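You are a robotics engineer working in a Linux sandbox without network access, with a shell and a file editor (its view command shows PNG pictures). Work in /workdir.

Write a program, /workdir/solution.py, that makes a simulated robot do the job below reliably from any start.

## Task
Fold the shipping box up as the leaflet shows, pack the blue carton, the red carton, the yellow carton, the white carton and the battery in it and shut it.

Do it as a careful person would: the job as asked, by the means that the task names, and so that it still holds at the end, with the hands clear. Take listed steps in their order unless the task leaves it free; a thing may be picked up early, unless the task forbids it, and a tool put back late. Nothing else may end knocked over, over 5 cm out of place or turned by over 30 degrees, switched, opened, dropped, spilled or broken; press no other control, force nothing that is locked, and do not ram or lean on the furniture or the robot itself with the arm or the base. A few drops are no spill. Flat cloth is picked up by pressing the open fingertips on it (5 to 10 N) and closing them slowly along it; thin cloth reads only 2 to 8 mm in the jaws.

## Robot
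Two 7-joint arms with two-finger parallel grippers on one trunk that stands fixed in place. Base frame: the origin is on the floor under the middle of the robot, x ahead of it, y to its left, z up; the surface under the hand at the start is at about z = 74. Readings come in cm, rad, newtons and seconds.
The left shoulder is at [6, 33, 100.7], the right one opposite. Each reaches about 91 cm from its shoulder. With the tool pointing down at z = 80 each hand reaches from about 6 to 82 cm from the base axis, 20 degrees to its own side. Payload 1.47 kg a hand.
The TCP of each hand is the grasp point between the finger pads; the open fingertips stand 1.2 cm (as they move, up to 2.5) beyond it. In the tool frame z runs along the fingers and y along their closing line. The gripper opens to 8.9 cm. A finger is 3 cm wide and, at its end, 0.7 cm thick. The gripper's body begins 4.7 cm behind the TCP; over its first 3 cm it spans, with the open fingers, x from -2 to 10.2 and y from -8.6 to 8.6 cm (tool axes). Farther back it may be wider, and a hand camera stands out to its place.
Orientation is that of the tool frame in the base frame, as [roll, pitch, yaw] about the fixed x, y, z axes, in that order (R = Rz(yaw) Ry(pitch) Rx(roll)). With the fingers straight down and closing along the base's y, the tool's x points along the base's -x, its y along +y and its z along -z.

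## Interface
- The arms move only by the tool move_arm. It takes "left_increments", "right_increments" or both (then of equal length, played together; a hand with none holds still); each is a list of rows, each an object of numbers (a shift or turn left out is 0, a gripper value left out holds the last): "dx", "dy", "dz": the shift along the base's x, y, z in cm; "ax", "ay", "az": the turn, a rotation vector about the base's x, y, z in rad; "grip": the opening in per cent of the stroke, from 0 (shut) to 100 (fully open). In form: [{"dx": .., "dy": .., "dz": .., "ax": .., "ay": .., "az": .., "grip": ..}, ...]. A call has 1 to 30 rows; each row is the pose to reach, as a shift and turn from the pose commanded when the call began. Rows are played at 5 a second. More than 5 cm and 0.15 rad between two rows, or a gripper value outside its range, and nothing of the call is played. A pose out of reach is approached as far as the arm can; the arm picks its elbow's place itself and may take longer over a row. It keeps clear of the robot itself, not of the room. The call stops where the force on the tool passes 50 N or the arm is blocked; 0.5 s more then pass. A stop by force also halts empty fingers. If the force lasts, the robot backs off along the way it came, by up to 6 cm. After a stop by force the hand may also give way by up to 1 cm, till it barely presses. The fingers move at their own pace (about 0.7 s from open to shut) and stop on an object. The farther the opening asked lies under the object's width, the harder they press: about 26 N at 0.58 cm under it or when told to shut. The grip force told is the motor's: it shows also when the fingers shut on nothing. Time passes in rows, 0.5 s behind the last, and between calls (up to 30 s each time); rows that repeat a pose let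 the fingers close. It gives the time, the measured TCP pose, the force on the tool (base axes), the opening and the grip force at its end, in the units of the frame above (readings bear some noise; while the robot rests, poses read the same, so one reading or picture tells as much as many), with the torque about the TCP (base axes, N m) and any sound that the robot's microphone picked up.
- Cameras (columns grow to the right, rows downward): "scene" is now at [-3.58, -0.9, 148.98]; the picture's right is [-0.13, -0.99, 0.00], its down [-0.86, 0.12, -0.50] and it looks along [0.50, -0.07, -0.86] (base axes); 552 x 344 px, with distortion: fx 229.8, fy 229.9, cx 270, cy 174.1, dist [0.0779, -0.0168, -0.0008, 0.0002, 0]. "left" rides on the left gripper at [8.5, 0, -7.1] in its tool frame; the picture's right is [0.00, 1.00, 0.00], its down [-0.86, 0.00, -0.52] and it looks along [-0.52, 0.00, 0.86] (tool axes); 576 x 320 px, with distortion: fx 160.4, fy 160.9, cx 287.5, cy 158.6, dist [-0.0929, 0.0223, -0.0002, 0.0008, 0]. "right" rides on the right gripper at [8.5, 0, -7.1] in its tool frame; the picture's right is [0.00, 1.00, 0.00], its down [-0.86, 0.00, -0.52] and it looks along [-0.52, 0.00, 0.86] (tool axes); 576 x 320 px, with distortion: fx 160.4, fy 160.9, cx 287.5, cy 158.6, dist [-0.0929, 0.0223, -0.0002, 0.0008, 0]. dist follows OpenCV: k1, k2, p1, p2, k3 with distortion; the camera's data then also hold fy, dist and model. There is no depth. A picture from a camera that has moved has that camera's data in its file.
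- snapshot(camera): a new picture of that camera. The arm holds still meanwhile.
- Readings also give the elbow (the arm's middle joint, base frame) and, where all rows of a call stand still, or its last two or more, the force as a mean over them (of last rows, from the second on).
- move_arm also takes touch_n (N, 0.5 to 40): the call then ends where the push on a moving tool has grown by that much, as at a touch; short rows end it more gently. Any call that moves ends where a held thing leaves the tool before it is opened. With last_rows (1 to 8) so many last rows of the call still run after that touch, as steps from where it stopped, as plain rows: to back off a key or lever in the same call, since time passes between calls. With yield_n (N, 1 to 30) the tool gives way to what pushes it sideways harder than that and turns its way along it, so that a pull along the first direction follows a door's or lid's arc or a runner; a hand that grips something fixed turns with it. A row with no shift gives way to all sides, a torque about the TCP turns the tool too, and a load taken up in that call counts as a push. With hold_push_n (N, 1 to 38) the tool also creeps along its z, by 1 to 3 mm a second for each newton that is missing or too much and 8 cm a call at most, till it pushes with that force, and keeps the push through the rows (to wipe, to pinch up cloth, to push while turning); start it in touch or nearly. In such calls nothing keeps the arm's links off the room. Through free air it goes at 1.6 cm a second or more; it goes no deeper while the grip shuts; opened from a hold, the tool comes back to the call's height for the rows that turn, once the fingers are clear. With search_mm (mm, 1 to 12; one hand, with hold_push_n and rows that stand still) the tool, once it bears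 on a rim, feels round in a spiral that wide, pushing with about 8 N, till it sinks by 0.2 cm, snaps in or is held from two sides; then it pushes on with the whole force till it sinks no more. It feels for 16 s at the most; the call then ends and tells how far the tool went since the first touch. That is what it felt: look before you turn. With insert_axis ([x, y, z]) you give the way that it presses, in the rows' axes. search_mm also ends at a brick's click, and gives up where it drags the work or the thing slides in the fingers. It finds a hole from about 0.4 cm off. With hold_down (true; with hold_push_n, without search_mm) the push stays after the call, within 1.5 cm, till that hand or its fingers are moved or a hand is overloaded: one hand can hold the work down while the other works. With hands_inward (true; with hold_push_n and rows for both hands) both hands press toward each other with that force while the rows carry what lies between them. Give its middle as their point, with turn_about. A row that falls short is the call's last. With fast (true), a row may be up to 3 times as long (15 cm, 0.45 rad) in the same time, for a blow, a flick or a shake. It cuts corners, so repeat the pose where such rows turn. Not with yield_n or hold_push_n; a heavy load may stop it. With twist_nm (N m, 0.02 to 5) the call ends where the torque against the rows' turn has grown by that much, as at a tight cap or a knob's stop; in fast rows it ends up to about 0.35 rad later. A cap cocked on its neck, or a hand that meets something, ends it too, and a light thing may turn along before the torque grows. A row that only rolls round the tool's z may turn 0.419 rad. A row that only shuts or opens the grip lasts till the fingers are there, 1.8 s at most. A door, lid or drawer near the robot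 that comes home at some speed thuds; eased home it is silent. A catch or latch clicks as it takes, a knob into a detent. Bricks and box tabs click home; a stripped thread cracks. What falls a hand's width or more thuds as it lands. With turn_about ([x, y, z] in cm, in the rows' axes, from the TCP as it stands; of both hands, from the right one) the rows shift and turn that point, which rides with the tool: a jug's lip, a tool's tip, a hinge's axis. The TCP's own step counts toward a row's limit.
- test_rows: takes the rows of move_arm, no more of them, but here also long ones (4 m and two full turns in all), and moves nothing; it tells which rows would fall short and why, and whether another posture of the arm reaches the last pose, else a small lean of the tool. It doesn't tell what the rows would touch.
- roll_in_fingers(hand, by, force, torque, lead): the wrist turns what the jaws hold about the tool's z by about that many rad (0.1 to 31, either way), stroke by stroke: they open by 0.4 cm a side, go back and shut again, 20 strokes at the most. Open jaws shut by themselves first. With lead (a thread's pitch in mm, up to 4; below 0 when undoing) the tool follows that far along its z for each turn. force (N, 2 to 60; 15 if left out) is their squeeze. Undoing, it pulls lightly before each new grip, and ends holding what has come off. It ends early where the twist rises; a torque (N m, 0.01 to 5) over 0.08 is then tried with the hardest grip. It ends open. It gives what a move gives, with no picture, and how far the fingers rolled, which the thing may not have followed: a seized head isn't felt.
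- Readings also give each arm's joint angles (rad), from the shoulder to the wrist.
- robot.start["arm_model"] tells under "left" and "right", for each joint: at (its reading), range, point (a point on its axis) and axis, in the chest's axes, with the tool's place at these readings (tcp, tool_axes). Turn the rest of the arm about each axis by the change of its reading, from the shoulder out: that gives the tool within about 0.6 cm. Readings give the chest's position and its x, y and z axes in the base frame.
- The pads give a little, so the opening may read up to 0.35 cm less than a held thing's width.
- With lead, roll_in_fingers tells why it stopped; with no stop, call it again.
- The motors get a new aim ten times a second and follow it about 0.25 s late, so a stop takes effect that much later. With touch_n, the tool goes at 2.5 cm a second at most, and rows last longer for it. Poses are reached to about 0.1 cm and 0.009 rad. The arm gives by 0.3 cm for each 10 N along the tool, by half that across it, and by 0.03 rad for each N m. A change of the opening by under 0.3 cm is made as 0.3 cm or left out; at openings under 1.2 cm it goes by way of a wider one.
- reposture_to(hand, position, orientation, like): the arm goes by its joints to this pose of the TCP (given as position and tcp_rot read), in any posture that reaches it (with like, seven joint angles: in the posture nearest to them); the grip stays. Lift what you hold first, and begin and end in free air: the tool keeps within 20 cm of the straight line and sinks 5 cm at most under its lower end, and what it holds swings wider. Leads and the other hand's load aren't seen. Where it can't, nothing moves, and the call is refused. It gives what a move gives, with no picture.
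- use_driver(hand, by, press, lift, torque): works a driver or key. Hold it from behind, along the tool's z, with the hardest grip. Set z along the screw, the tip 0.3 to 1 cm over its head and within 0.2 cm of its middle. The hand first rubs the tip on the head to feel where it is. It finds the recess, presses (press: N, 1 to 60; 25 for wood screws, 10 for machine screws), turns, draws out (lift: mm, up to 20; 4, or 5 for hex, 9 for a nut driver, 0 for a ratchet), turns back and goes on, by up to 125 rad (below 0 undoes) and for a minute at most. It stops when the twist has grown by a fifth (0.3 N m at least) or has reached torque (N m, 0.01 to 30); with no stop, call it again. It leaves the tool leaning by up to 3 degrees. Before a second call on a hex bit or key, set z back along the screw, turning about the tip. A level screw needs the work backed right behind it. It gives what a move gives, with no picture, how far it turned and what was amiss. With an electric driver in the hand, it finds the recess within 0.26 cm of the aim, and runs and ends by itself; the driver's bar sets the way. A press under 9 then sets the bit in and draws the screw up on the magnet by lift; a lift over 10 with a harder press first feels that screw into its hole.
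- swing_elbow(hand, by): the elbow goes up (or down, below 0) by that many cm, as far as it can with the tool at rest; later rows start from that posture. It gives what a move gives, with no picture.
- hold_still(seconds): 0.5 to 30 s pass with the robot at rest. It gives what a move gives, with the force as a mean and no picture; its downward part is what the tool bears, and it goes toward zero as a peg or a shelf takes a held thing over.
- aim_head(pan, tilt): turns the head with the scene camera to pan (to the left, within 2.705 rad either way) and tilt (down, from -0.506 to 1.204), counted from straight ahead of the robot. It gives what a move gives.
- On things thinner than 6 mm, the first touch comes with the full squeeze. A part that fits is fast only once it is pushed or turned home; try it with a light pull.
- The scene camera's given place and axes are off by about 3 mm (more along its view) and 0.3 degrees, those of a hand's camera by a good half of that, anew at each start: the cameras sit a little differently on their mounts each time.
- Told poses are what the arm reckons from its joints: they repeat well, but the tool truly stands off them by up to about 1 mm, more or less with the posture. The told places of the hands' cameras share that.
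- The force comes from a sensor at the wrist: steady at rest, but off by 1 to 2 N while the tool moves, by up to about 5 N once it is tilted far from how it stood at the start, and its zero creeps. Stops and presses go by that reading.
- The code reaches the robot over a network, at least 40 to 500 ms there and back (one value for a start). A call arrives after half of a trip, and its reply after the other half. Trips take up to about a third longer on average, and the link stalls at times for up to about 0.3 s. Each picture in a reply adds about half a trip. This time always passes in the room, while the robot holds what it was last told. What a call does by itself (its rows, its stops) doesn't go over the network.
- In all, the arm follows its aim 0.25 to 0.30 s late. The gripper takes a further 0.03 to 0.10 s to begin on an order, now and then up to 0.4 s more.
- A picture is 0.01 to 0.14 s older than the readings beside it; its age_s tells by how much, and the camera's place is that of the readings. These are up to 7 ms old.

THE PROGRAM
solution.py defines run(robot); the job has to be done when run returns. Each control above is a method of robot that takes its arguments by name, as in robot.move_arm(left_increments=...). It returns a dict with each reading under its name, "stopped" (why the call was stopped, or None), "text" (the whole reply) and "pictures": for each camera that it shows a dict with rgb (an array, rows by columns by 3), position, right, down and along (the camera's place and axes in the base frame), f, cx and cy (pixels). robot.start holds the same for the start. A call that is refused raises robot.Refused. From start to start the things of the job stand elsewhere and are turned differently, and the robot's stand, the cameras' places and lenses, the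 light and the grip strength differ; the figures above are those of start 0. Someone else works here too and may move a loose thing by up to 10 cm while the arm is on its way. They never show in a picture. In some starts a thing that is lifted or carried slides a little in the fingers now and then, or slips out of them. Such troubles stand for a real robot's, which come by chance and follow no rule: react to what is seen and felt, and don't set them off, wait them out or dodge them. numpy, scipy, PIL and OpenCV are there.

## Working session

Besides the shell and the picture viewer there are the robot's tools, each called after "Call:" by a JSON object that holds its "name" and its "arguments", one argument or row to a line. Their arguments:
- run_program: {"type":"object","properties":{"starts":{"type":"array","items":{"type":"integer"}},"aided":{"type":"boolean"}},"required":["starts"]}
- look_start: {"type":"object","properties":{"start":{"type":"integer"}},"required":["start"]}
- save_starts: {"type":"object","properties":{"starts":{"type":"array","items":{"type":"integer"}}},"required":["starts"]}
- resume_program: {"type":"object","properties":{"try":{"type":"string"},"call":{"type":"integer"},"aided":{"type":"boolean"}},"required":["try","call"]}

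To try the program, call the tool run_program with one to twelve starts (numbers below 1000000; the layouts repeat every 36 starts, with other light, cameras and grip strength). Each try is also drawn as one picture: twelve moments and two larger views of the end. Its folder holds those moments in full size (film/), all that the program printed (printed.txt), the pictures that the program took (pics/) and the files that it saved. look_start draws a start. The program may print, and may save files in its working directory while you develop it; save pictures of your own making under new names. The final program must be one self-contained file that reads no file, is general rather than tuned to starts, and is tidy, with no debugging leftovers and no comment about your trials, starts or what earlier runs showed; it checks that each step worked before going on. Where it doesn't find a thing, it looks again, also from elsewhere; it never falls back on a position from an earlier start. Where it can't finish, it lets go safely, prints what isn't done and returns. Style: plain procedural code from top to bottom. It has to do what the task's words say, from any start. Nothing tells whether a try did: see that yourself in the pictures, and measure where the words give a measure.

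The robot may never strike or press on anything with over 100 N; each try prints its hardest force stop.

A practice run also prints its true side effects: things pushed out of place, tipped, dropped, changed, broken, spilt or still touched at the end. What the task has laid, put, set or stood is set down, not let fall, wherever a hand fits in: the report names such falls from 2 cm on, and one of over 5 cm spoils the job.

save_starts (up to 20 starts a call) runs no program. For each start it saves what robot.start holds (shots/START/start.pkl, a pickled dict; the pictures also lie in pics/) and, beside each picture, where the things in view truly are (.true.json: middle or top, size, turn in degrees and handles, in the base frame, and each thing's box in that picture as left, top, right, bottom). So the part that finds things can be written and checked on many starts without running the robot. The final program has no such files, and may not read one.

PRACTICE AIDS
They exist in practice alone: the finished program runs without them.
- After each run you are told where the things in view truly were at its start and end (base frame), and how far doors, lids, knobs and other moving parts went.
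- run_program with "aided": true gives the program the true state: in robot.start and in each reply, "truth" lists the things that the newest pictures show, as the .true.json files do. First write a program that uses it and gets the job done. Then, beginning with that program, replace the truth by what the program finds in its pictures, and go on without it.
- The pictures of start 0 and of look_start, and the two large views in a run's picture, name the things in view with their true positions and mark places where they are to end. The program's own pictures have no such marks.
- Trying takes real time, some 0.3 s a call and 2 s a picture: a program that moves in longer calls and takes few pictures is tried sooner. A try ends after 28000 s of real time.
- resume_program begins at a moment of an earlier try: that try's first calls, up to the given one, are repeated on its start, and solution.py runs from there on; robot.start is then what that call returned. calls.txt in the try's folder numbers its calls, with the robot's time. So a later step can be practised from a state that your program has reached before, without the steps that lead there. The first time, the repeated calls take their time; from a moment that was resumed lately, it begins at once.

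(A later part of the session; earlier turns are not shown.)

```bash
cd /workdir && ls && cat lib2.py && cat steps.py
```

```text
exp.py
lib0.py
lib1.py
lib2.py
pics
runs
shots
solution.py
start0
steps.py
tools
view
import numpy as np, cv2
from scipy.spatial.transform import Rotation as Rot
np.set_printoptions(precision=2,suppress=True,linewidth=200)
DOWN=np.array([[-1.,0,0],[0,1,0],[0,0,-1]])
HANDS=('left','right'); HAND={1:'left',-1:'right'}
S={'cmd':{},'grip':{},'c':np.array([50,0,74.]),'B':np.eye(3)}
def turn(axis,a): return Rot.from_rotvec(np.radians(a)*np.array(axis,float)).as_matrix()
def rz(a): return turn([0,0,1],a)
def sind(a): return np.sin(np.radians(a))
def cosd(a): return np.cos(np.radians(a))
def lean(toward,tilt,yaw=180): return turn([-sind(toward),cosd(toward),0],tilt)@rz(yaw)@DOWN
def pose(h):
    r=S['r']; return np.array(r[h+'_position'],float),Rot.from_euler('xyz',r[h+'_tcp_rot']).as_matrix()
def sync(h):
    p,R=pose(h); f=np.array(S['r'][h+'_force'])
    if np.linalg.norm(f)<3: f=f*0
    S['cmd'][h]=(p-0.015*f-0.015*R[:,2]*(R[:,2]@f),R)
def begin(robot):
    S['robot']=robot; S['r']=robot.start
    for h in HANDS:
        sync(h); S['grip'][h]=min(100,max(0,S['r'][h+'_finger_gap']/8.88*100))
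def setbox(c,yaw): S['c']=np.array([c[0],c[1],74.]); S['B']=rz(yaw)
def reach(gap): return np.interp(gap,[0,0.89,2.22,4.44,6.66,8.88],[2.45,2.51,2.53,2.37,1.96,1.23])
def tipoff(R,gap,finger):
    return np.array([0,0 if finger is None else np.sign(R[:,1]@np.array(finger))*gap/2,reach(gap)])
def tip(p,R,gap=0,finger=None):
    return S['c']+S['B']@(np.array(p,float)-R@tipoff(R,gap,finger)),S['B']@R,gap/8.88*100
def where(h,finger=None):
    p,R=pose(h); R=S['B'].T@R
    return S['B'].T@(p-S['c'])+R@tipoff(R,S['r'][h+'_finger_gap'],finger)
def force(h): return S['B'].T@np.array(S['r'].get(h+'_mean force',S['r'][h+'_force']))
def move(paths,step=4.0,astep=0.14,**kw):
    paths={h:(w if isinstance(w,list) else [w]) for h,w in paths.items()}
    m=max(len(w) for w in paths.values())
    last={h:S['cmd'][h]+(S['grip'][h],) for h in paths}
    seq={h:[] for h in paths}
    for i in range(m):
        n=1;seg={}
        for h,w in paths.items():
            p,R,g=w[min(i,len(w)-1)]; p0,R0,g0=last[h]
            d=np.array(p,float)-p0; r=Rot.from_matrix(R@R0.T).as_rotvec()
            n=int(max(n,np.ceil(np.linalg.norm(d)/step),np.ceil(np.linalg.norm(r)/astep),np.ceil(abs(g-g0)/20)))
            seg[h]=(p0,R0,g0,d,r,g); last[h]=(np.array(p,float),R,g)
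        for h,(p0,R0,g0,d,r,g) in seg.items():
            seq[h]+=[(p0+d*k/n,Rot.from_rotvec(r*k/n).as_matrix()@R0,g0+(g-g0)*k/n) for k in range(1,n+1)]
    N=len(next(iter(seq.values())));i=0
    while i<N:
        j=i;args={h+'_increments':[] for h in seq}
        while j<N and j-i<30:
            rv={h:Rot.from_matrix(seq[h][j][1]@S['cmd'][h][1].T).as_rotvec() for h in seq}
            if max(np.linalg.norm(v) for v in rv.values())>2.8: break
            for h in seq:
                row=dict(zip(['dx','dy','dz','ax','ay','az'],map(float,np.r_[seq[h][j][0]-S['cmd'][h][0],rv[h]])))
                row['grip']=float(np.clip(seq[h][j][2],0,100)); args[h+'_increments'].append(row)
            j+=1
        r=S['r']=S['robot'].move_arm(**args,**kw)
        for h in seq:
            S['grip'][h]=seq[h][j-1][2]; S['cmd'][h]=seq[h][j-1][:2]
        notes=[l for l in r['text'].split('\n') if not l.startswith(('t:','stops so','left_','right_','chest','head','truth')) and 'joints allow' not in l]
        for l in notes: print('   NOTE',l[:260])
        for h in seq:
            if not r['stopped'] and np.linalg.norm(pose(h)[0]-S['cmd'][h][0])>0.6+0.1*np.linalg.norm(r[h+"_force"]):
                print('   SHORT',h,pose(h)[0]-S['cmd'][h][0]); sync(h)
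        if 'out of reach' in r['text']: print({h:r[h+'_joint angles'] for h in HANDS}); raise SystemExit
        if r['stopped']:
            for h in HANDS: sync(h)
            if 'passed its limit' in r['text']: raise SystemExit
            if 'left the tool' not in r['text']: return False
            j=i+int(r['text'].split('stopped in row ')[1].split()[0])-1
        i=j
    return True
def rise(h,z):
    p,R=S['cmd'][h]; return np.array([p[0],p[1],max(p[2],74+z)]),R,S['grip'][h]
def wait(t): S['r']=S['robot'].hold_still(seconds=t)
ANG={}
def look(cam='scene',tag='',take=False):
    r=S['robot'].snapshot(camera=cam); out=[]
    T=r.get('truth',[])
    if isinstance(T,dict): T=T.get('things',T)
    S['T']=T
    for t in T:
        if 'now' in t: ANG[t['name'][13:]]=t['now']; out.append('%s=%.1f'%(''.join(w[0] for w in t['name'][13:].split()) if 'flap' not in t['name'] else 'flap',t['now']))
        if t['name']=='shipping box':
            S['true']=(t['centre'],t['yaw']+90); print('  box%s %.0f/%s'%(t['centre'],t['yaw']+90,t['tilt']),end='')
            if take: setbox(np.array(t['centre'])+0.0,t['yaw']+90)
    print('  %s:'%(tag),' '.join(sorted(o for o in out if abs(float(o.split('=')[1]))>2))); return r
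def rep(h,tag='',finger=None): print(tag,h[0],where(h,finger).round(1),'F',force(h).round(1),'g',S['r'][h+'_finger_gap'],'t',S['r']['t'])
def home():
    for s in (1,-1):
        h=HAND[s]
        S['r']=S['robot'].reposture_to(hand=h,position=[42,24*s,100],orientation=[np.pi,0,0],like=[0.24,-0.36,0,2.3,0,1.2,0.24]); sync(h); rep(h,'home')
Z=np.array([0,0,1.])
def aside(s): return tip((0,17*s,12),lean(90*s,25))
def away(s):
    h=HAND[s]; move({h:[rise(h,11),aside(s)]})
def nudge(h,d):
    p,R=S['cmd'][h]; return p+S['B']@np.array(d,float),R,S['grip'][h]
def hold(s,u,v,tilt=25,press=1.2,toward=90):
    h=HAND[s]; R=lean(toward*s,tilt)
    move({h:[rise(h,11),tip((u,v,9),R),tip((u,v,1.0),R),tip((u,v,0.3),R),tip((u-0.2,v+0.15*s,0.3-press/2),R),tip((u-0.4,v+0.3*s,0.3-press),R)]}); rep(h,'hold')
def brace(s,push):
    h=HAND[s]; f=force(h)
    move({h:nudge(h,np.r_[(f[:2]-push[:2])/14,(f[2]-28)/30])}); rep(h,'brace')
def lift(s,hinge,out,width,yaw,angles,squeeze=10,shrink=0):
    """hinge: (u,v) of the point on the crease; out: direction (deg) from crease to the free edge"""
    h=HAND[s]; d=np.array([cosd(out),sind(out),0]); H=np.array([*hinge,0]); gap=6
    def at(r,a,z): return tip(H+d*r*cosd(a)+Z*(z+r*sind(a)),lean(out,6+a/3,yaw),gap,d)
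    brace(-s,-4*d)
    r=width-0.7
    move({h:[rise(h,11),at(width+0.6,0,9),at(width+0.6,0,0.8),at(width+0.6,0,0.2),at(width+0.6,0,-0.15),at(width+0.6,0,-0.3),at(width,0,-0.35),at(r,0,-0.4)]+[at(r,0,z) for z in (-0.25,-0.15,-0.05,0.05)]})
    print(where(h,d),force(h)); r-=np.clip((squeeze-force(h)@d)/12,-0.5,0.6)
    move({h:[at(r,0,0.05)]*2+[at(r-shrink*a/50,a,0.05) for a in angles]}); rep(h,'lifted',d); look(h)
    ok=force(h)@d>1.5
    move({h:nudge(h,d*2.5+Z*0.5)},step=1)
    if not ok: raise SystemExit
def side(s):
    h=HAND[s]
    lift(s,(0,9.15*s),90*s,4.85,180,np.r_[1:15:2,16:53:4])
    R=lean(90*s,33)
    def at(a): return tip((0,s*(9.15+3.8*cosd(a)+0.5*sind(a)),max(0.6,0.15+3.8*sind(a)-0.5*cosd(a))),R)
    move({h:[tip((0,s*15.5,5),R),tip((0,s*15,0.6),R)]+[at(a) for a in np.linspace(15,144,14)]},step=2); wait(6); rep(h,'folded'); look(h)
    move({h:[at(a) for a in (130,115,100,90,80,70)]+[tip((0,s*13,9),R)]},step=2); look(h,'rest',True)
def ear(s,e,hand=None):
    h=hand or HAND[s]; R=lean(0,0); inner=(0,-s,0)
    def at(a,gap=6.5,z=2.5,rho=4.2,back=0):
        u=e*(6.82+rho*cosd(a)+0.15*sind(a)+1.5); v=(9.5 if e<0 else 9.2)-rho*sind(a)+0.15*cosd(a)+(0.9 if a<90 else 0)+back
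        return tip((u,s*v,z),R,gap,inner)
    def pinch(gap,z=2.5): return tip((e*1.6,s*(9.3-gap),z),R,gap,inner)
    move({h:[rise(h,11),at(0,z=9,back=1.6),at(0,back=1.6)]+[at(a) for a in np.linspace(0,115,12)]+[pinch(4.5),pinch(3),pinch(1.7)]},step=2.5)
    wait(3); rep(h,'pinched',inner); look(h)
    move({h:[pinch(4),pinch(4,9)]},step=2); look(h,'rest',True)
def front(s):
    h=HAND[s]; yaw=180+90*s; inner=(1,0,0)
    lift(s,(-7.15,0),180,10.15,yaw,np.r_[1:12:1.2,13:30:2,32:54:3],shrink=0.6)
    clamp(-s,2.5)
    R=lean(180,31,yaw)
    def up(a): return tip((-7.15-9*cosd(a)-0.75*sind(a),1.5*s,max(0.6,0.15+9*sind(a)-0.5*cosd(a))),R)
    move({h:[tip((-19,1.5*s,6),R),tip((-18.5,1.5*s,0.8),R)]+[up(a) for a in np.linspace(10,88,10)]},step=2); rep(h,'up'); look(h)
    roll(s)
def roll(s):
    h=HAND[s]; yaw=180+90*s; inner=(1,0,0); v=1.5*s
    def over(b):
        t=np.interp(b,[50,115],[31,0]); R=lean(180,t,yaw)
        n=np.array([-cosd(b),0,sind(b)]); d=np.array([sind(b),0,cosd(b)])
        w=np.interp(b,[0,20,90,180],[0,12,52,62])
        H=np.array([-7.15,v,4.97])+0.69*np.array([sind(w),0,cosd(w)])
        rho=np.interp(b,[0,70,160],[4.2,4.2,3.7])
        p=H+rho*d+(0.15+max(0,0.7*cosd(b+t)))*n
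        return tip(p,R,min(6,max(0,p[0]+7.3)/cosd(t)),inner)
    for b in range(0,180,20):
        ok=move({h:[over(b+k) for k in (5,10,15,20)]}); rep(h,b+20,inner); look(h)
        if not ok or np.linalg.norm(force(h))>25: raise SystemExit
    R=lean(0,0,yaw)
    move({h:[tip((-6.8,v,1.6),R,0)]*3}); rep(h,'pinch'); print(S['r'][h+'_gripper_force']); look(h)
    move({h:[tip((-6.8,v,z),R,0) for z in (1.3,1.0,0.7,0.5)]}); rep(h,'down'); print(S['r'][h+'_gripper_force']); look(h)
    move({h:[tip((-6.8,v,1.0),R,3.5)]*2+[tip((-6.8,v,9),R,3.5)]}); look(h,'rest',True)
def clamp(s,u):
    h=HAND[s]; R=lean(0,0); Q=lean(-90*s,1.5)
    move({h:[rise(h,6),tip((u,9.7*s,7),R,4),tip((u,9.7*s,1.0),R,4),tip((u,9.15*s,0.9),Q,0.8),tip((u,9.15*s,0.9),Q,0),tip((u,9.15*s,0.9),Q,0),tip((u,9.15*s,0.5),Q,0)]}); rep(h,'clamp'); look(h)
def seat(s):
    h=HAND[s]; o=HAND[-s]; R=lean(-90*s,35); v=-6.5*s
    p,Q=S['cmd'][o]
    move({o:[(p,Q,35),(p+Z*8,Q,35),tip((-3,v*1.3,10),R),tip((-6.6,v,8),R),tip((-6.6,v,6),R)]}); rep(o,'over')
    move({o:[tip((-6.6,v,z),R) for z in (5.6,5.2,4.9,4.6)]}); rep(o,'press'); look(h)
    p,Q=S['cmd'][h]
    move({h:[(p,Q,15)]*2}); rep(o,'eased'); rep(h); look(h)
    move({h:[(p,Q,0)]*2}); rep(o,'shut'); rep(h); look(h)
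    move({h:[(p,Q,35)]*2+[(p+Z*8,Q,35)]}); look(h)
    move({o:tip((-6.6,v*1.3,10),R)}); look(h,'rest',True)
def grip_front(s,v=3.5):
    h=HAND[s]; R=lean(0,0,180+90*s)
    move({h:[rise(h,11),tip((-6.8,v*s,9),R,3),tip((-6.8,v*s,1.6),R,3),tip((-6.8,v*s,1.5),R,0),tip((-6.8,v*s,1.5),R,0),tip((-6.8,v*s,1.2),R,0)]}); rep(h,'grip front')
def leave(s):
    h=HAND[s]; p,R=S['cmd'][h]
    move({h:[(p+Z*0.2,R,35),(p+Z*0.2,R,35),(p+Z*8,R,35),aside(s)]})
def back(s):
    h=HAND[s]; o=HAND[-s]; p0,R0=S['cmd'][o]; piv=S['c']+S['B']@np.array([-7.3,0,0]); ax=S['B'][:,1]
    def tilted(t): T=turn(ax,-t); return piv+T@(p0-piv),T@R0,0
    R=lean(90*s,50); r=11.3
    def at(a):
        t=np.interp(a,[36,60],[50,72])
        return tip((8.75+r*cosd(a),10.5*s,0.15+r*sind(a)-2.3/np.tan(np.radians(t))-1.1/sind(t)),lean(90*s,t))
    move({h:[rise(h,11),tip((17.5,19*s,9),R),tip((17.5,18*s,3.2),R)],o:[tilted(0),tilted(10),tilted(20)]})
    move({h:at(34)},step=2.5)
    move({h:[at(a) for a in (34,36,40,45)],o:[tilted(t) for t in (15,10,5,0)]}); rep(h,'down'); rep(o)
    move({h:[at(a) for a in np.linspace(50,97,9)]}); wait(4); rep(h,'up'); rep(o); look('scene')
    move({h:[at(a) for a in np.linspace(90,50,5)]+[tip((17,19*s,9),lean(90*s,65))]}); look('scene','rest',True)
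V=np.array([0,1.,0])
def elev(a): return np.array([cosd(a),0,sind(a)])
def inplane(out,along,g,flip=1):
    z=-(cosd(g)*out+sind(g)*along); x=(sind(g)*out-cosd(g)*along)*flip
    return np.array([x,np.cross(z,x),z]).T
def hinge2(a): return np.array([7.15,0,0.15])+4.8*elev(a)
def flap(s,a=54,top=108):
    h=HAND[s]; C=hinge2(a)+13.3*elev(a); g=30
    def at(f,gap=0,back=0):
        R=inplane(s*V,elev(a+f),g); return tip(C+5.2*s*V+2.1*elev(a+f)-back*R[:,2],R,gap)
    move({h:[at(0,6,10),at(0,6),at(0,0.8),at(0),at(0)]}); rep(h,'flap grip'); look('scene')
    move({h:[at(f) for f in np.arange(7.5,top+1,7.5)]}); wait(2); rep(h,'flap'); look('scene')
    move({h:[at(90),at(75),at(62),at(62,3),at(62,3,7)]}); look('scene','rest',True)
def wing(s,a=54,top=92):
    h=HAND[s]; e=elev(a); n=elev(a+90); C=hinge2(a)+8.76*s*V; g=48
    def at(w,gap=0,back=0):
        out=s*V*cosd(w)+n*sind(w); R=inplane(out,e,g); return tip(C+2*out+8.8*e-back*R[:,2],R,gap)
    move({h:[at(0,6,9),at(0,6),at(0,0.8),at(0),at(0)]}); rep(h,'wing grip'); look('scene')
    move({h:[at(w) for w in np.arange(7.5,top+1,7.5)]}); rep(h,'wing'); look('scene')
    move({h:[at(70),at(52),at(52,3),at(52,3,6)]}); look('scene','half')
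    R=inplane(s*V,e,g)
    def push(w,y,gap): return tip(C+w*s*V+8.8*e+y*n,R,gap,n)
    move({h:[push(6,2.3,5),push(3.5,2.3,5)]+[push(w,2.5,4) for w in (2.5,1.5,0.5)]+[push(-0.7,2.5,3.2),push(-1.5,2.3,2.7),push(-2,1.7,2),push(-2.1,1.0,1.2)]},step=2); wait(3); rep(h,'pinch'); look('scene')
    move({h:[push(-2,2.5,3.5),push(0,3,4),push(3,3,5),push(7,3,5)]},step=2.5); look('scene','rest',True)
def wing(s,a=42,top=105,g=15,w0=20):
    h=HAND[s]; e=elev(a); n=elev(a+90); C=hinge2(a)+8.76*s*V
    def at(w,gap=0,back=0):
        out=s*V*cosd(w)+n*sind(w); R=inplane(out,e,g,-1); return tip(C+1.3*out+8.6*e-back*R[:,2],R,gap)
    move({h:[at(w0,7,9),at(w0,7),at(w0,0.8),at(w0),at(w0)]}); rep(h,'wing grip'); look('scene')
    move({h:[at(w) for w in np.linspace(w0,top,13)[1:]]}); wait(2); rep(h,'wing'); look('scene')
    move({h:[at(80),at(58),at(58,3),at(58,3,7)]}); look('scene','rest',True)
def pack(s,c,yaw,w,u,v,along):
    h=HAND[s]; b=np.degrees(np.arctan2(S['B'][1,0],S['B'][0,0]))
    p=S['B'].T@(np.array([c[0],c[1],74])-S['c']); y0=(yaw-b+90)%180+90
    y1=180 if along=='u' else 180+90*np.sign(y0-180)
    R0=lean(0,0,y0); R1=lean(0,0,y1); P=lambda z,g:tip((p[0],p[1],z),R0,g); Q=lambda z,g:tip((u,v,z),R1,g)
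    move({h:[rise(h,12),P(9,w+3),P(0.7,w+3)]})
    sh=lambda t:(t[0],t[1],0)
    move({h:[P(0.7,w+0.3),sh(P(0.7,w)),sh(P(0.7,w))]}); rep(h,'picked')
    move({h:[sh(P(7,w)),sh(tip((min(u,0),22*s,7),R1,w)),sh(Q(7,w)),sh(Q(1.6,w))]}); wait(0.5); rep(h,'over'); g=S['r'][h+'_finger_gap']
    move({h:[sh(Q(1.2,w)),sh(Q(1.02,w))]}); rep(h,'set')
    move({h:[Q(1.02,g+0.7)]*3+[Q(9,g+0.7)]}); rep(h,'free')
def vblock(s,lam,va,na,gap,back=0,d=(0,0,0),bw=90):
    b=np.array([0,0.574*s,0.82]); y=np.array([-0.6,0.66*s,-0.46]); b/=np.linalg.norm(b); y-=b*(y@b); y/=np.linalg.norm(y)
    x=np.cross(y,-b); x=x*np.sign(x[0]); R=np.array([x,np.cross(-b,x),-b]).T
    al=bw+lam; e=elev(al); n=elev(al+90)
    A=hinge2(bw)+9.5*e+na*n+(8.76+va)*s*V+np.array(d)
    return tip(A+1.45*x-gap/2*y+back*b,R,gap)
def both(f,**kw): return move({HAND[s]:f(s) for s in (1,-1)},**kw)
def rep2(tag): rep('left',tag); rep('right',tag); look('scene',tag)
def shut_wings():
    both(lambda s:[vblock(s,0,1.7,0,3,9,bw=33),vblock(s,0,1.7,0,3,0,bw=33)]); rep2('behind')
    both(lambda s:[vblock(s,0,1.7,np.interp(b,[33,90],[0,1.65]),3,bw=b) for b in (40,50,60,70,80,90)],step=2); rep2('raised')
    both(lambda s:[vblock(s,2,1.0,1.75,3.2),vblock(s,2,0.5,2.1,3.8),vblock(s,2,-0.1,2.4,4.2),vblock(s,2,-0.4,2.4,4.2)]); rep2('wings')
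    D=lambda l:(np.interp(l,[15,55],[0,-0.4]),0,np.interp(l,[0,8,25,50],[0,-0.25,-0.25,0]))
    for L in ((8,14,20),(26,32,38),(44,50),(56,62)):
        both(lambda s:[vblock(s,l,-0.4,2.4,4.2,d=D(l)) for l in L]); rep2('lid %d'%L[-1])
    both(lambda s:[vblock(s,62,1.0,2.4,4.2,d=D(62))]); rep2('eased')
    both(lambda s:[vblock(s,62,1.0,2.4,4.2,10,d=D(62))]); rep2('off')
def grip_front2(s,v=3.5):
    h=HAND[s]; R=lean(90*s,22,180-90*s)
    move({h:[rise(h,11),tip((-6.8,v*s+2.5*s,9),R,3),tip((-6.8,v*s,2.0),R,3),tip((-6.8,v*s,1.9),R,0),tip((-6.8,v*s,1.9),R,0),tip((-6.8,v*s,1.7),R,0)]}); rep(h,'grip front')
def tuck(s,lam=57):
    h=HAND[s]; o=HAND[-s]; Q=lean(-90*s,25); R=lean(180,30,180-90*s); fr=(-1,0,0)
    def at(l,f,r=2.5,up=0):
        return tip(hinge2(90)+13.3*elev(90+l)+r*elev(90+l+f)+0.15*elev(l+f)+2.5*s*V+up*Z,R,3.4,fr)
    move({o:[tip((11,-8*s,14),Q),tip((10.5,-2*s,3),Q),tip((8.5,-2*s,3),Q)],h:[at(lam,45,3,5)]*3}); rep2('backstop')
    move({h:[at(lam,f,r) for f,r in ((45,3),(65,3),(80,2.8),(95,2.6),(105,2.5),(112,2.5))]}); rep2('flap in')
    for L in ((lam+4,65,69),(72,75)):
        move({h:[at(l,112,2.4) for l in L]}); rep2('lid %d'%L[-1])
    move({h:[at(75,90,2.2,0.3),at(75,80,2.2,3)]}); rep2('let go')
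    R=lean(180,10,180-90*s)
    move({h:[tip((-4.5,0,10),R),tip((-4.5,0,8),R),tip((-4.5,0,6.5),R)]}); rep2('press')
    for z in (5.6,5.2,4.9,4.6):
        move({h:tip((-4.5,0,z),R)}); rep2('press')
        if force(h)[2]>15: break
    wait(2)
    move({h:tip((-4.5,0,10),R),o:tip((11,-2*s,3),Q)}); move({h:tip((-2,20*s,18),lean(0,0)),o:tip((10,-18*s,18),Q)}); look('scene'); wait(5); look('scene')
def tuck(s,lam=57):
    h=HAND[s]; o=HAND[-s]; Q=lean(-90*s,25); yaw=180-90*s; R=lean(180,30,yaw); fr=(-1,0,0); bk=(1,0,0); v=2.5*s
    def at(l,f,r=2.5,up=0):
        return tip(hinge2(90)+13.3*elev(90+l)+r*elev(90+l+f)+0.15*elev(l+f)+v*V+up*Z,R,3.4,fr)
    move({o:[tip((11,-8*s,14),Q),tip((10.5,-2*s,3),Q),tip((8.5,-2*s,3),Q)],h:[at(lam,45,3,5)]*3}); rep2('backstop')
    move({h:[at(lam,f,r) for f,r in ((45,3),(65,3),(80,2.8),(95,2.6),(105,2.5),(112,2.5))]+[at(l,112,2.4) for l in (lam+4,65,69,72,75)]}); rep2('lid')
    B=where(h,bk); print(B)
    def b(z,t,g): return tip((B[0],v,z),lean(180,t,yaw),g,bk)
    for z,t,g in ((7.1,24,3.8),(6.7,15,4.4),(6.2,8,5.2),(5.6,0,5.6),(5.2,0,5.6),(4.9,0,5.6),(4.7,0,5.6)):
        move({h:b(z,t,g)}); rep(h,z,bk); look('scene')
        if force(h)[2]>12: break
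    wait(2)
    move({h:b(10,0,5.6),o:tip((11,-2*s,3),Q)}); move({h:tip((-2,20*s,18),lean(0,0)),o:tip((10,-18*s,18),Q)}); look('scene'); wait(5); look('scene')
```

```bash
cd /workdir && cat tools/fake.py tools/dry.py tools/cam.py tools/lay.py tools/room.py; cat solution.py | head -80; ls tools runs 2>/dev/null; nproc; free -g
```

```text
"""Kinematic stand-in for the robot: min-norm IK, capsule clearances."""
import sys; sys.path.insert(0,'/workdir/tools')
import numpy as np, pickle
from kin import ARM, Rot
from lay import LAY
def spheres(h,q,gap):
    t,R,P,A=ARM[h].fk(q); x,y,z=R.T; out=[]
    def cap(a,b,r,n,k):
        for s in np.linspace(0,1,n): out.append((*(a+(b-a)*s),r,k))
    f0=P[4]-24*A[4]*np.sign(A[4]@(P[4]-P[3]))
    cap(P[1],P[3],6.2,6,0); cap(P[3],f0,5.5,3,1); cap(f0,P[4],4.8,6,2)
    w=P[6]-9.7*z
    cap(P[5],w,5.0,3,3); cap(w,t-9*z,4.4,6,4)
    k=np.interp(gap,[0,4.4,8.9],[5.3,7,8.6])
    cap(t-6.5*z-(k-2)*y,t-6.5*z+(k-2)*y,2.2,5,5)
    cap(t-8*z+9.2*x-3*y,t-8*z+9.2*x+3*y,2.2,3,6); cap(t-9*z+6*x,t-9*z+6*x,2,1,6); cap(t-9*z-4*x,t-9*z-4*x,2,1,6)
    for s in (1,-1): cap(t+1.2*z+s*(gap/2+0.3)*y,t-3*z+s*(gap/2+1.2)*y,1.0,3,7)
    return np.array(out)
NAMES=['upper','elbow','fore','wrist','tool','knuckle','cam','finger']
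class Fake:
    class Refused(Exception): pass
    def __init__(s,start,verbose=True):
        s.start=pickle.load(open(f'/workdir/shots/{start}/start.pkl','rb')); s.v=verbose
        s.q={h:np.array(s.start[h+'_joint angles']) for h in ARM}; s.g={h:8.88 for h in ARM}; s.t=0
        s.cmd={h:ARM[h].fk(s.q[h])[:2] for h in ARM}; s.tag=''; s.stats={}
        s.obs=[t for t in LAY[start]['other'] if 'size' in t and 'centre' in t]
        s.start.update(s.reply())
    def note(s,k,v,info=''):
        d=s.stats.setdefault(s.tag,{})
        if k not in d or v<d[k][0]: d[k]=(v,info)
    def check(s):
        sp={h:spheres(h,s.q[h],s.g[h]) for h in ARM}; a,b=sp['left'],sp['right']
        D=np.linalg.norm(a[:,None,:3]-b[None,:,:3],axis=2)-a[:,None,3]-b[None,:,3]; i,j=np.unravel_index(D.argmin(),D.shape)
        s.note('arms',D[i,j],NAMES[int(a[i,4])]+'/'+NAMES[int(b[j,4])])
        for h,a in sp.items():
            m=a[a[:,4]<7]; z=m[:,2]-m[:,3]-74; s.note('table',z.min(),h[0]+NAMES[int(m[z.argmin(),4])])
            for o in s.obs:
                r=np.maximum(0,np.hypot(a[:,0]-o['centre'][0],a[:,1]-o['centre'][1])-o['size'][0]/2)
                d=np.hypot(r,np.maximum(0,a[:,2]-o['foot_top_z'][1]))-a[:,3]; s.note('obs',d.min(),h[0]+NAMES[int(a[d.argmin(),4])]+':'+o['name'][:3])
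            mg=np.minimum(s.q[h]-ARM[h].lo,ARM[h].hi-s.q[h]); s.note('joint',mg.min(),h[0]+str(mg.argmin()+1))
            P=ARM[h].fk(s.q[h])[2]; s.note('stretch',70.1-np.linalg.norm(P[5]-P[1])-5.2,h[0])
    def reply(s,text=''):
        r={'stopped':None,'text':text,'t':round(s.t,1),'pictures':{},'truth':[]}
        for h in ARM:
            t,R,P,A=ARM[h].fk(s.q[h])
            r.update({h+'_position':t,h+'_tcp_rot':Rot.from_matrix(R).as_euler('xyz'),h+'_force':[0,0,0],h+'_ft_torque':[0,0,0],h+'_finger_gap':round(s.g[h],2),h+'_gripper_force':0,h+'_joint angles':list(s.q[h]),h+'_elbow':P[3]})
        return r
    def move_arm(s,left_increments=None,right_increments=None,**kw):
        rows={h:r for h,r in (('left',left_increments),('right',right_increments)) if r}
        base=dict(s.cmd); n=len(next(iter(rows.values()))); assert n<=30
        for i in range(n):
            for h,rr in rows.items():
                r=rr[i]; p=base[h][0]+[r.get(k,0) for k in ('dx','dy','dz')]; R=Rot.from_rotvec([r.get(k,0) for k in ('ax','ay','az')]).as_matrix()@base[h][1]
                assert np.linalg.norm(p-s.cmd[h][0])<=5.001 and Rot.from_matrix(R@s.cmd[h][1].T).magnitude()<=0.4191,(s.tag,p,s.cmd[h][0])
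                q0=s.q[h]; s.q[h],e1,e2=ARM[h].ik(p,R,q0,it=25); s.cmd[h]=(p,R)
                s.note('short',-max(e1,e2*10),h[0]); s.note('jump',-np.abs(s.q[h]-q0).max(),h[0]+str(np.abs(s.q[h]-q0).argmax()+1))
                if 'grip' in r: s.g[h]=r['grip']*0.0888
            s.check()
        s.t+=0.2*n+0.9
        return s.reply()
    def reposture_to(s,hand,position,orientation,like=None):
        R=Rot.from_euler('xyz',orientation).as_matrix(); q0=s.q[hand]
        q,e1,e2=ARM[hand].ik(np.array(position,float),R,q0 if like is None else like,it=150)
        s.note('short',-max(e1,e2*10),hand[0]+'P')
        for k in np.linspace(0,1,8): s.q[hand]=q0+(q-q0)*k; s.check()
        s.cmd[hand]=(np.array(position,float),R); s.t+=1+np.abs(q-q0).max()
        return s.reply()
    def hold_still(s,seconds): s.t+=seconds+0.4; return s.reply()
    def snapshot(s,camera): s.t+=0.4; return s.reply()
    def aim_head(s,pan,tilt): s.t+=1.5; return s.reply()
    def report(s,lim=None):
        lim=lim or dict(arms=1e9,table=1e9,obs=1e9,joint=1e9,stretch=1e9,short=1e9,jump=1e9); out=[]
        for tag,d in s.stats.items():
            x=['%s %.2f %s'%(k,*d[k]) for k in lim if k in d and d[k][0]<lim[k]]
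            if x: out.append('%-12s'%tag+' | '.join(x))
        return out
import sys,io,contextlib; sys.path.insert(0,'/workdir/tools'); sys.path.insert(0,'/workdir')
from fake import *
import solution
r=Fake(26); b=io.StringIO()
with contextlib.redirect_stdout(b): solution.run(r)
print('\n'.join(r.report())); print(r.t)
import numpy as np, cv2, json, pickle
def K(p): return np.array([[p['f'],0,p['cx']],[0,p.get('fy',p['f']),p['cy']],[0,0,1.]])
def axes(p): return np.array([p['right'],p['down'],p['along']],float)
def ray(p,uv):
    n=cv2.undistortPoints(np.array(uv,float).reshape(-1,1,2),K(p),np.array(p['dist'],float)).reshape(-1,2)
    return np.c_[n,np.ones(len(n))]@axes(p)
def onplane(p,uv,z):
    d=ray(p,uv); o=np.array(p['position'],float)
    return o+d*((z-o[2])/d[:,2])[:,None]
def project(p,X):
    Xc=(np.array(X,float).reshape(-1,3)-np.array(p['position']))@axes(p).T
    x=Xc[:,0]/Xc[:,2];y=Xc[:,1]/Xc[:,2];r=x*x+y*y
    k1,k2,p1,p2,k3=p['dist']
    g=1+k1*r+k2*r*r+k3*r**3
    return np.c_[p['f']*(x*g+2*p1*x*y+p2*(r+2*x*x))+p['cx'],p.get('fy',p['f'])*(y*g+p1*(r+2*y*y)+2*p2*x*y)+p['cy']]
def load(path):
    from PIL import Image
    p=json.load(open(path.replace('.png','.json'))); p['rgb']=np.array(Image.open(path).convert('RGB')); return p
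import json,numpy as np
LAY={}
for s in range(36):
    T={}
    for c in ['scene','left','right']:
        d=json.load(open(f'/workdir/shots/{s}/pics/000_{c}.true.json'))
        for t in d['things']: T[(t['name'],tuple(t.get('centre',t.get('top'))))]=t
    L=list(T.values()); b=[t for t in L if t['name']=='shipping box']
    LAY[s]=dict(box=(b[0]['centre'][0],b[0]['centre'][1],(b[0]['yaw']+90+180)%360-180) if b else None,
      items=[t for t in L if t['name'] in('carton','battery')],other=[t for t in L if t['name'] not in('carton','battery') and 'shipping' not in t['name']])
if __name__=='__main__':
    for s,l in LAY.items():
        if not l['box']: print(s,None); continue
        x,y,a=l['box']; c,si=np.cos(np.radians(a)),np.sin(np.radians(a))
        f=lambda t:((t['centre'][0]-x)*c+(t['centre'][1]-y)*si,-(t['centre'][0]-x)*si+(t['centre'][1]-y)*c)
        print('%2d (%.0f,%3.0f,%3.0f)'%(s,x,y,a),' '.join('%s(%3.0f,%3.0f)'%(('%.0f'%t['size'][0]),*f(t)) for t in l['items']),'|',' '.join('%s(%.0f,%.0f)'%(t['name'][:3],*f(t)) for t in l['other'] if abs(f(t)[1])<38))
import sys; sys.path.insert(0,'/workdir/tools')
from lay import *
def frame(s):
    """room frame: origin at the polish bottle, x away from the robot"""
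    for t in LAY[s]['other']:
        ref={'polish bottle':(0,0),'pick tin':(-7,3.5),'oil bottle':(0,6.5),'lube bottle':(0,12.5),'fret eraser':(-7,11.5)}.get(t['name'])
        if ref:
            a=np.radians((t['yaw']+45)%90-45); R=np.array([[np.cos(a),-np.sin(a)],[np.sin(a),np.cos(a)]])
            return np.array(t['centre'][:2])-R@ref,R,np.degrees(a)
if __name__=='__main__':
    for s in range(36):
        f=frame(s)
        if f is None: print(s,None); continue
        o,R,a=f; b=LAY[s]['box']; print(s,o.round(1),round(a),'box',(R.T@(np.array(b[:2])-o)).round(1),round(b[2]-a),' '.join(str((R.T@(np.array(t['centre'][:2])-o)).round().astype(int)) for t in LAY[s]['items']))
import numpy as np, cv2
from scipy.spatial.transform import Rotation as Rot
np.set_printoptions(precision=2,suppress=True,linewidth=200)
DOWN=np.array([[-1.,0,0],[0,1,0],[0,0,-1]])
HANDS=('left','right'); HAND={1:'left',-1:'right'}
S={'cmd':{},'grip':{},'c':np.array([50,0,74.]),'B':np.eye(3)}
def turn(axis,a): return Rot.from_rotvec(np.radians(a)*np.array(axis,float)).as_matrix()
def rz(a): return turn([0,0,1],a)
def sind(a): return np.sin(np.radians(a))
def cosd(a): return np.cos(np.radians(a))
def lean(toward,tilt,yaw=180): return turn([-sind(toward),cosd(toward),0],tilt)@rz(yaw)@DOWN
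def pose(h):
    r=S['r']; return np.array(r[h+'_position'],float),Rot.from_euler('xyz',r[h+'_tcp_rot']).as_matrix()
def sync(h):
    p,R=pose(h); f=np.array(S['r'][h+'_force'])
    if np.linalg.norm(f)<3: f=f*0
    S['cmd'][h]=(p-0.015*f-0.015*R[:,2]*(R[:,2]@f),R)
def begin(robot):
    S['robot']=robot; S['r']=robot.start
    for h in HANDS:
        sync(h); S['grip'][h]=min(100,max(0,S['r'][h+'_finger_gap']/8.88*100))
def setbox(c,yaw): S['c']=np.array([c[0],c[1],74.]); S['B']=rz(yaw)
def reach(gap): return np.interp(gap,[0,0.89,2.22,4.44,6.66,8.88],[2.45,2.51,2.53,2.37,1.96,1.23])
def tipoff(R,gap,finger):
    return np.array([0,0 if finger is None else np.sign(R[:,1]@np.array(finger))*gap/2,reach(gap)])
def tip(p,R,gap=0,finger=None):
    return S['c']+S['B']@(np.array(p,float)-R@tipoff(R,gap,finger)),S['B']@R,gap/8.88*100
def where(h,finger=None):
    p,R=pose(h); R=S['B'].T@R
    return S['B'].T@(p-S['c'])+R@tipoff(R,S['r'][h+'_finger_gap'],finger)
def force(h): return S['B'].T@np.array(S['r'].get(h+'_mean force',S['r'][h+'_force']))
def move(paths,step=4.0,astep=0.14,**kw):
    paths={h:(w if isinstance(w,list) else [w]) for h,w in paths.items()}
    m=max(len(w) for w in paths.values())
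    last={h:S['cmd'][h]+(S['grip'][h],) for h in paths}
    seq={h:[] for h in paths}
    for i in range(m):
        n=1;seg={}
        for h,w in paths.items():
            p,R,g=w[min(i,len(w)-1)]; p0,R0,g0=last[h]
            d=np.array(p,float)-p0; r=Rot.from_matrix(R@R0.T).as_rotvec()
            n=int(max(n,np.ceil(np.linalg.norm(d)/step),np.ceil(np.linalg.norm(r)/astep),np.ceil(abs(g-g0)/20)))
            seg[h]=(p0,R0,g0,d,r,g); last[h]=(np.array(p,float),R,g)
        for h,(p0,R0,g0,d,r,g) in seg.items():
            seq[h]+=[(p0+d*k/n,Rot.from_rotvec(r*k/n).as_matrix()@R0,g0+(g-g0)*k/n) for k in range(1,n+1)]
    N=len(next(iter(seq.values())));i=0
    while i<N:
        j=i;args={h+'_increments':[] for h in seq}
        while j<N and j-i<30:
            rv={h:Rot.from_matrix(seq[h][j][1]@S['cmd'][h][1].T).as_rotvec() for h in seq}
            if max(np.linalg.norm(v) for v in rv.values())>2.8: break
            for h in seq:
                row=dict(zip(['dx','dy','dz','ax','ay','az'],map(float,np.r_[seq[h][j][0]-S['cmd'][h][0],rv[h]])))
                row['grip']=float(np.clip(seq[h][j][2],0,100)); args[h+'_increments'].append(row)
            j+=1
        r=S['r']=S['robot'].move_arm(**args,**kw)
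        for h in seq:
            S['grip'][h]=seq[h][j-1][2]; S['cmd'][h]=seq[h][j-1][:2]
        notes=[l for l in r['text'].split('\n') if not l.startswith(('t:','stops so','left_','right_','chest','head','truth')) and 'joints allow' not in l]
        for l in notes: print('   NOTE',l[:260])
        for h in seq:
            if not r['stopped'] and np.linalg.norm(pose(h)[0]-S['cmd'][h][0])>0.6+0.1*np.linalg.norm(r[h+"_force"]):
                print('   SHORT',h,pose(h)[0]-S['cmd'][h][0]); sync(h)
        if 'out of reach' in r['text']: print({h:r[h+'_joint angles'] for h in HANDS}); raise SystemExit
        if r['stopped']:
            for h in HANDS: sync(h)
            if 'passed its limit' in r['text']: raise SystemExit
            if 'left the tool' not in r['text']: return False
            j=i+int(r['text'].split('stopped in row ')[1].split()[0])-1
        i=j
    return True
def rise(h,z):
    p,R=S['cmd'][h]; return np.array([p[0],p[1],max(p[2],74+z)]),R,S['grip'][h]
def wait(t): S['r']=S['robot'].hold_still(seconds=t)
ANG={}
def look(cam='scene',tag='',take=False):
    r=S['robot'].snapshot(camera=cam); out=[]
    T=r.get('truth',[])
    if isinstance(T,dict): T=T.get('things',T)
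    S['T']=T
runs:
002_start1
004_start0
005_start0
006_start0
007_start0
008_start0
009_start0
010_start0
011_start0
012_start0
013_start0
014_start0
015_start0
016_start0
017_start0
018_start0
019_start0
020_start26
021_start26
022_start26
023_start26
024_start26
025_start26
026_start26
027_start26
028_start26
029_start26
030_start26
031_start26
032_start26
033_start26
034_start26
035_start26
036_start26
037_start26
038_start26
039_start26
040_start26
041_start26
042_start26

tools:
cam.py
dry.py
fake.py
kin.py
lay.py
leaf.py
mont.py
p.sh
parts.py
rect.py
room.py
sil.py
summ.py
2
               total        used        free      shared  buff/cache   available
Mem:               3           0           3           0           0           3
Swap:              0           0           0
```

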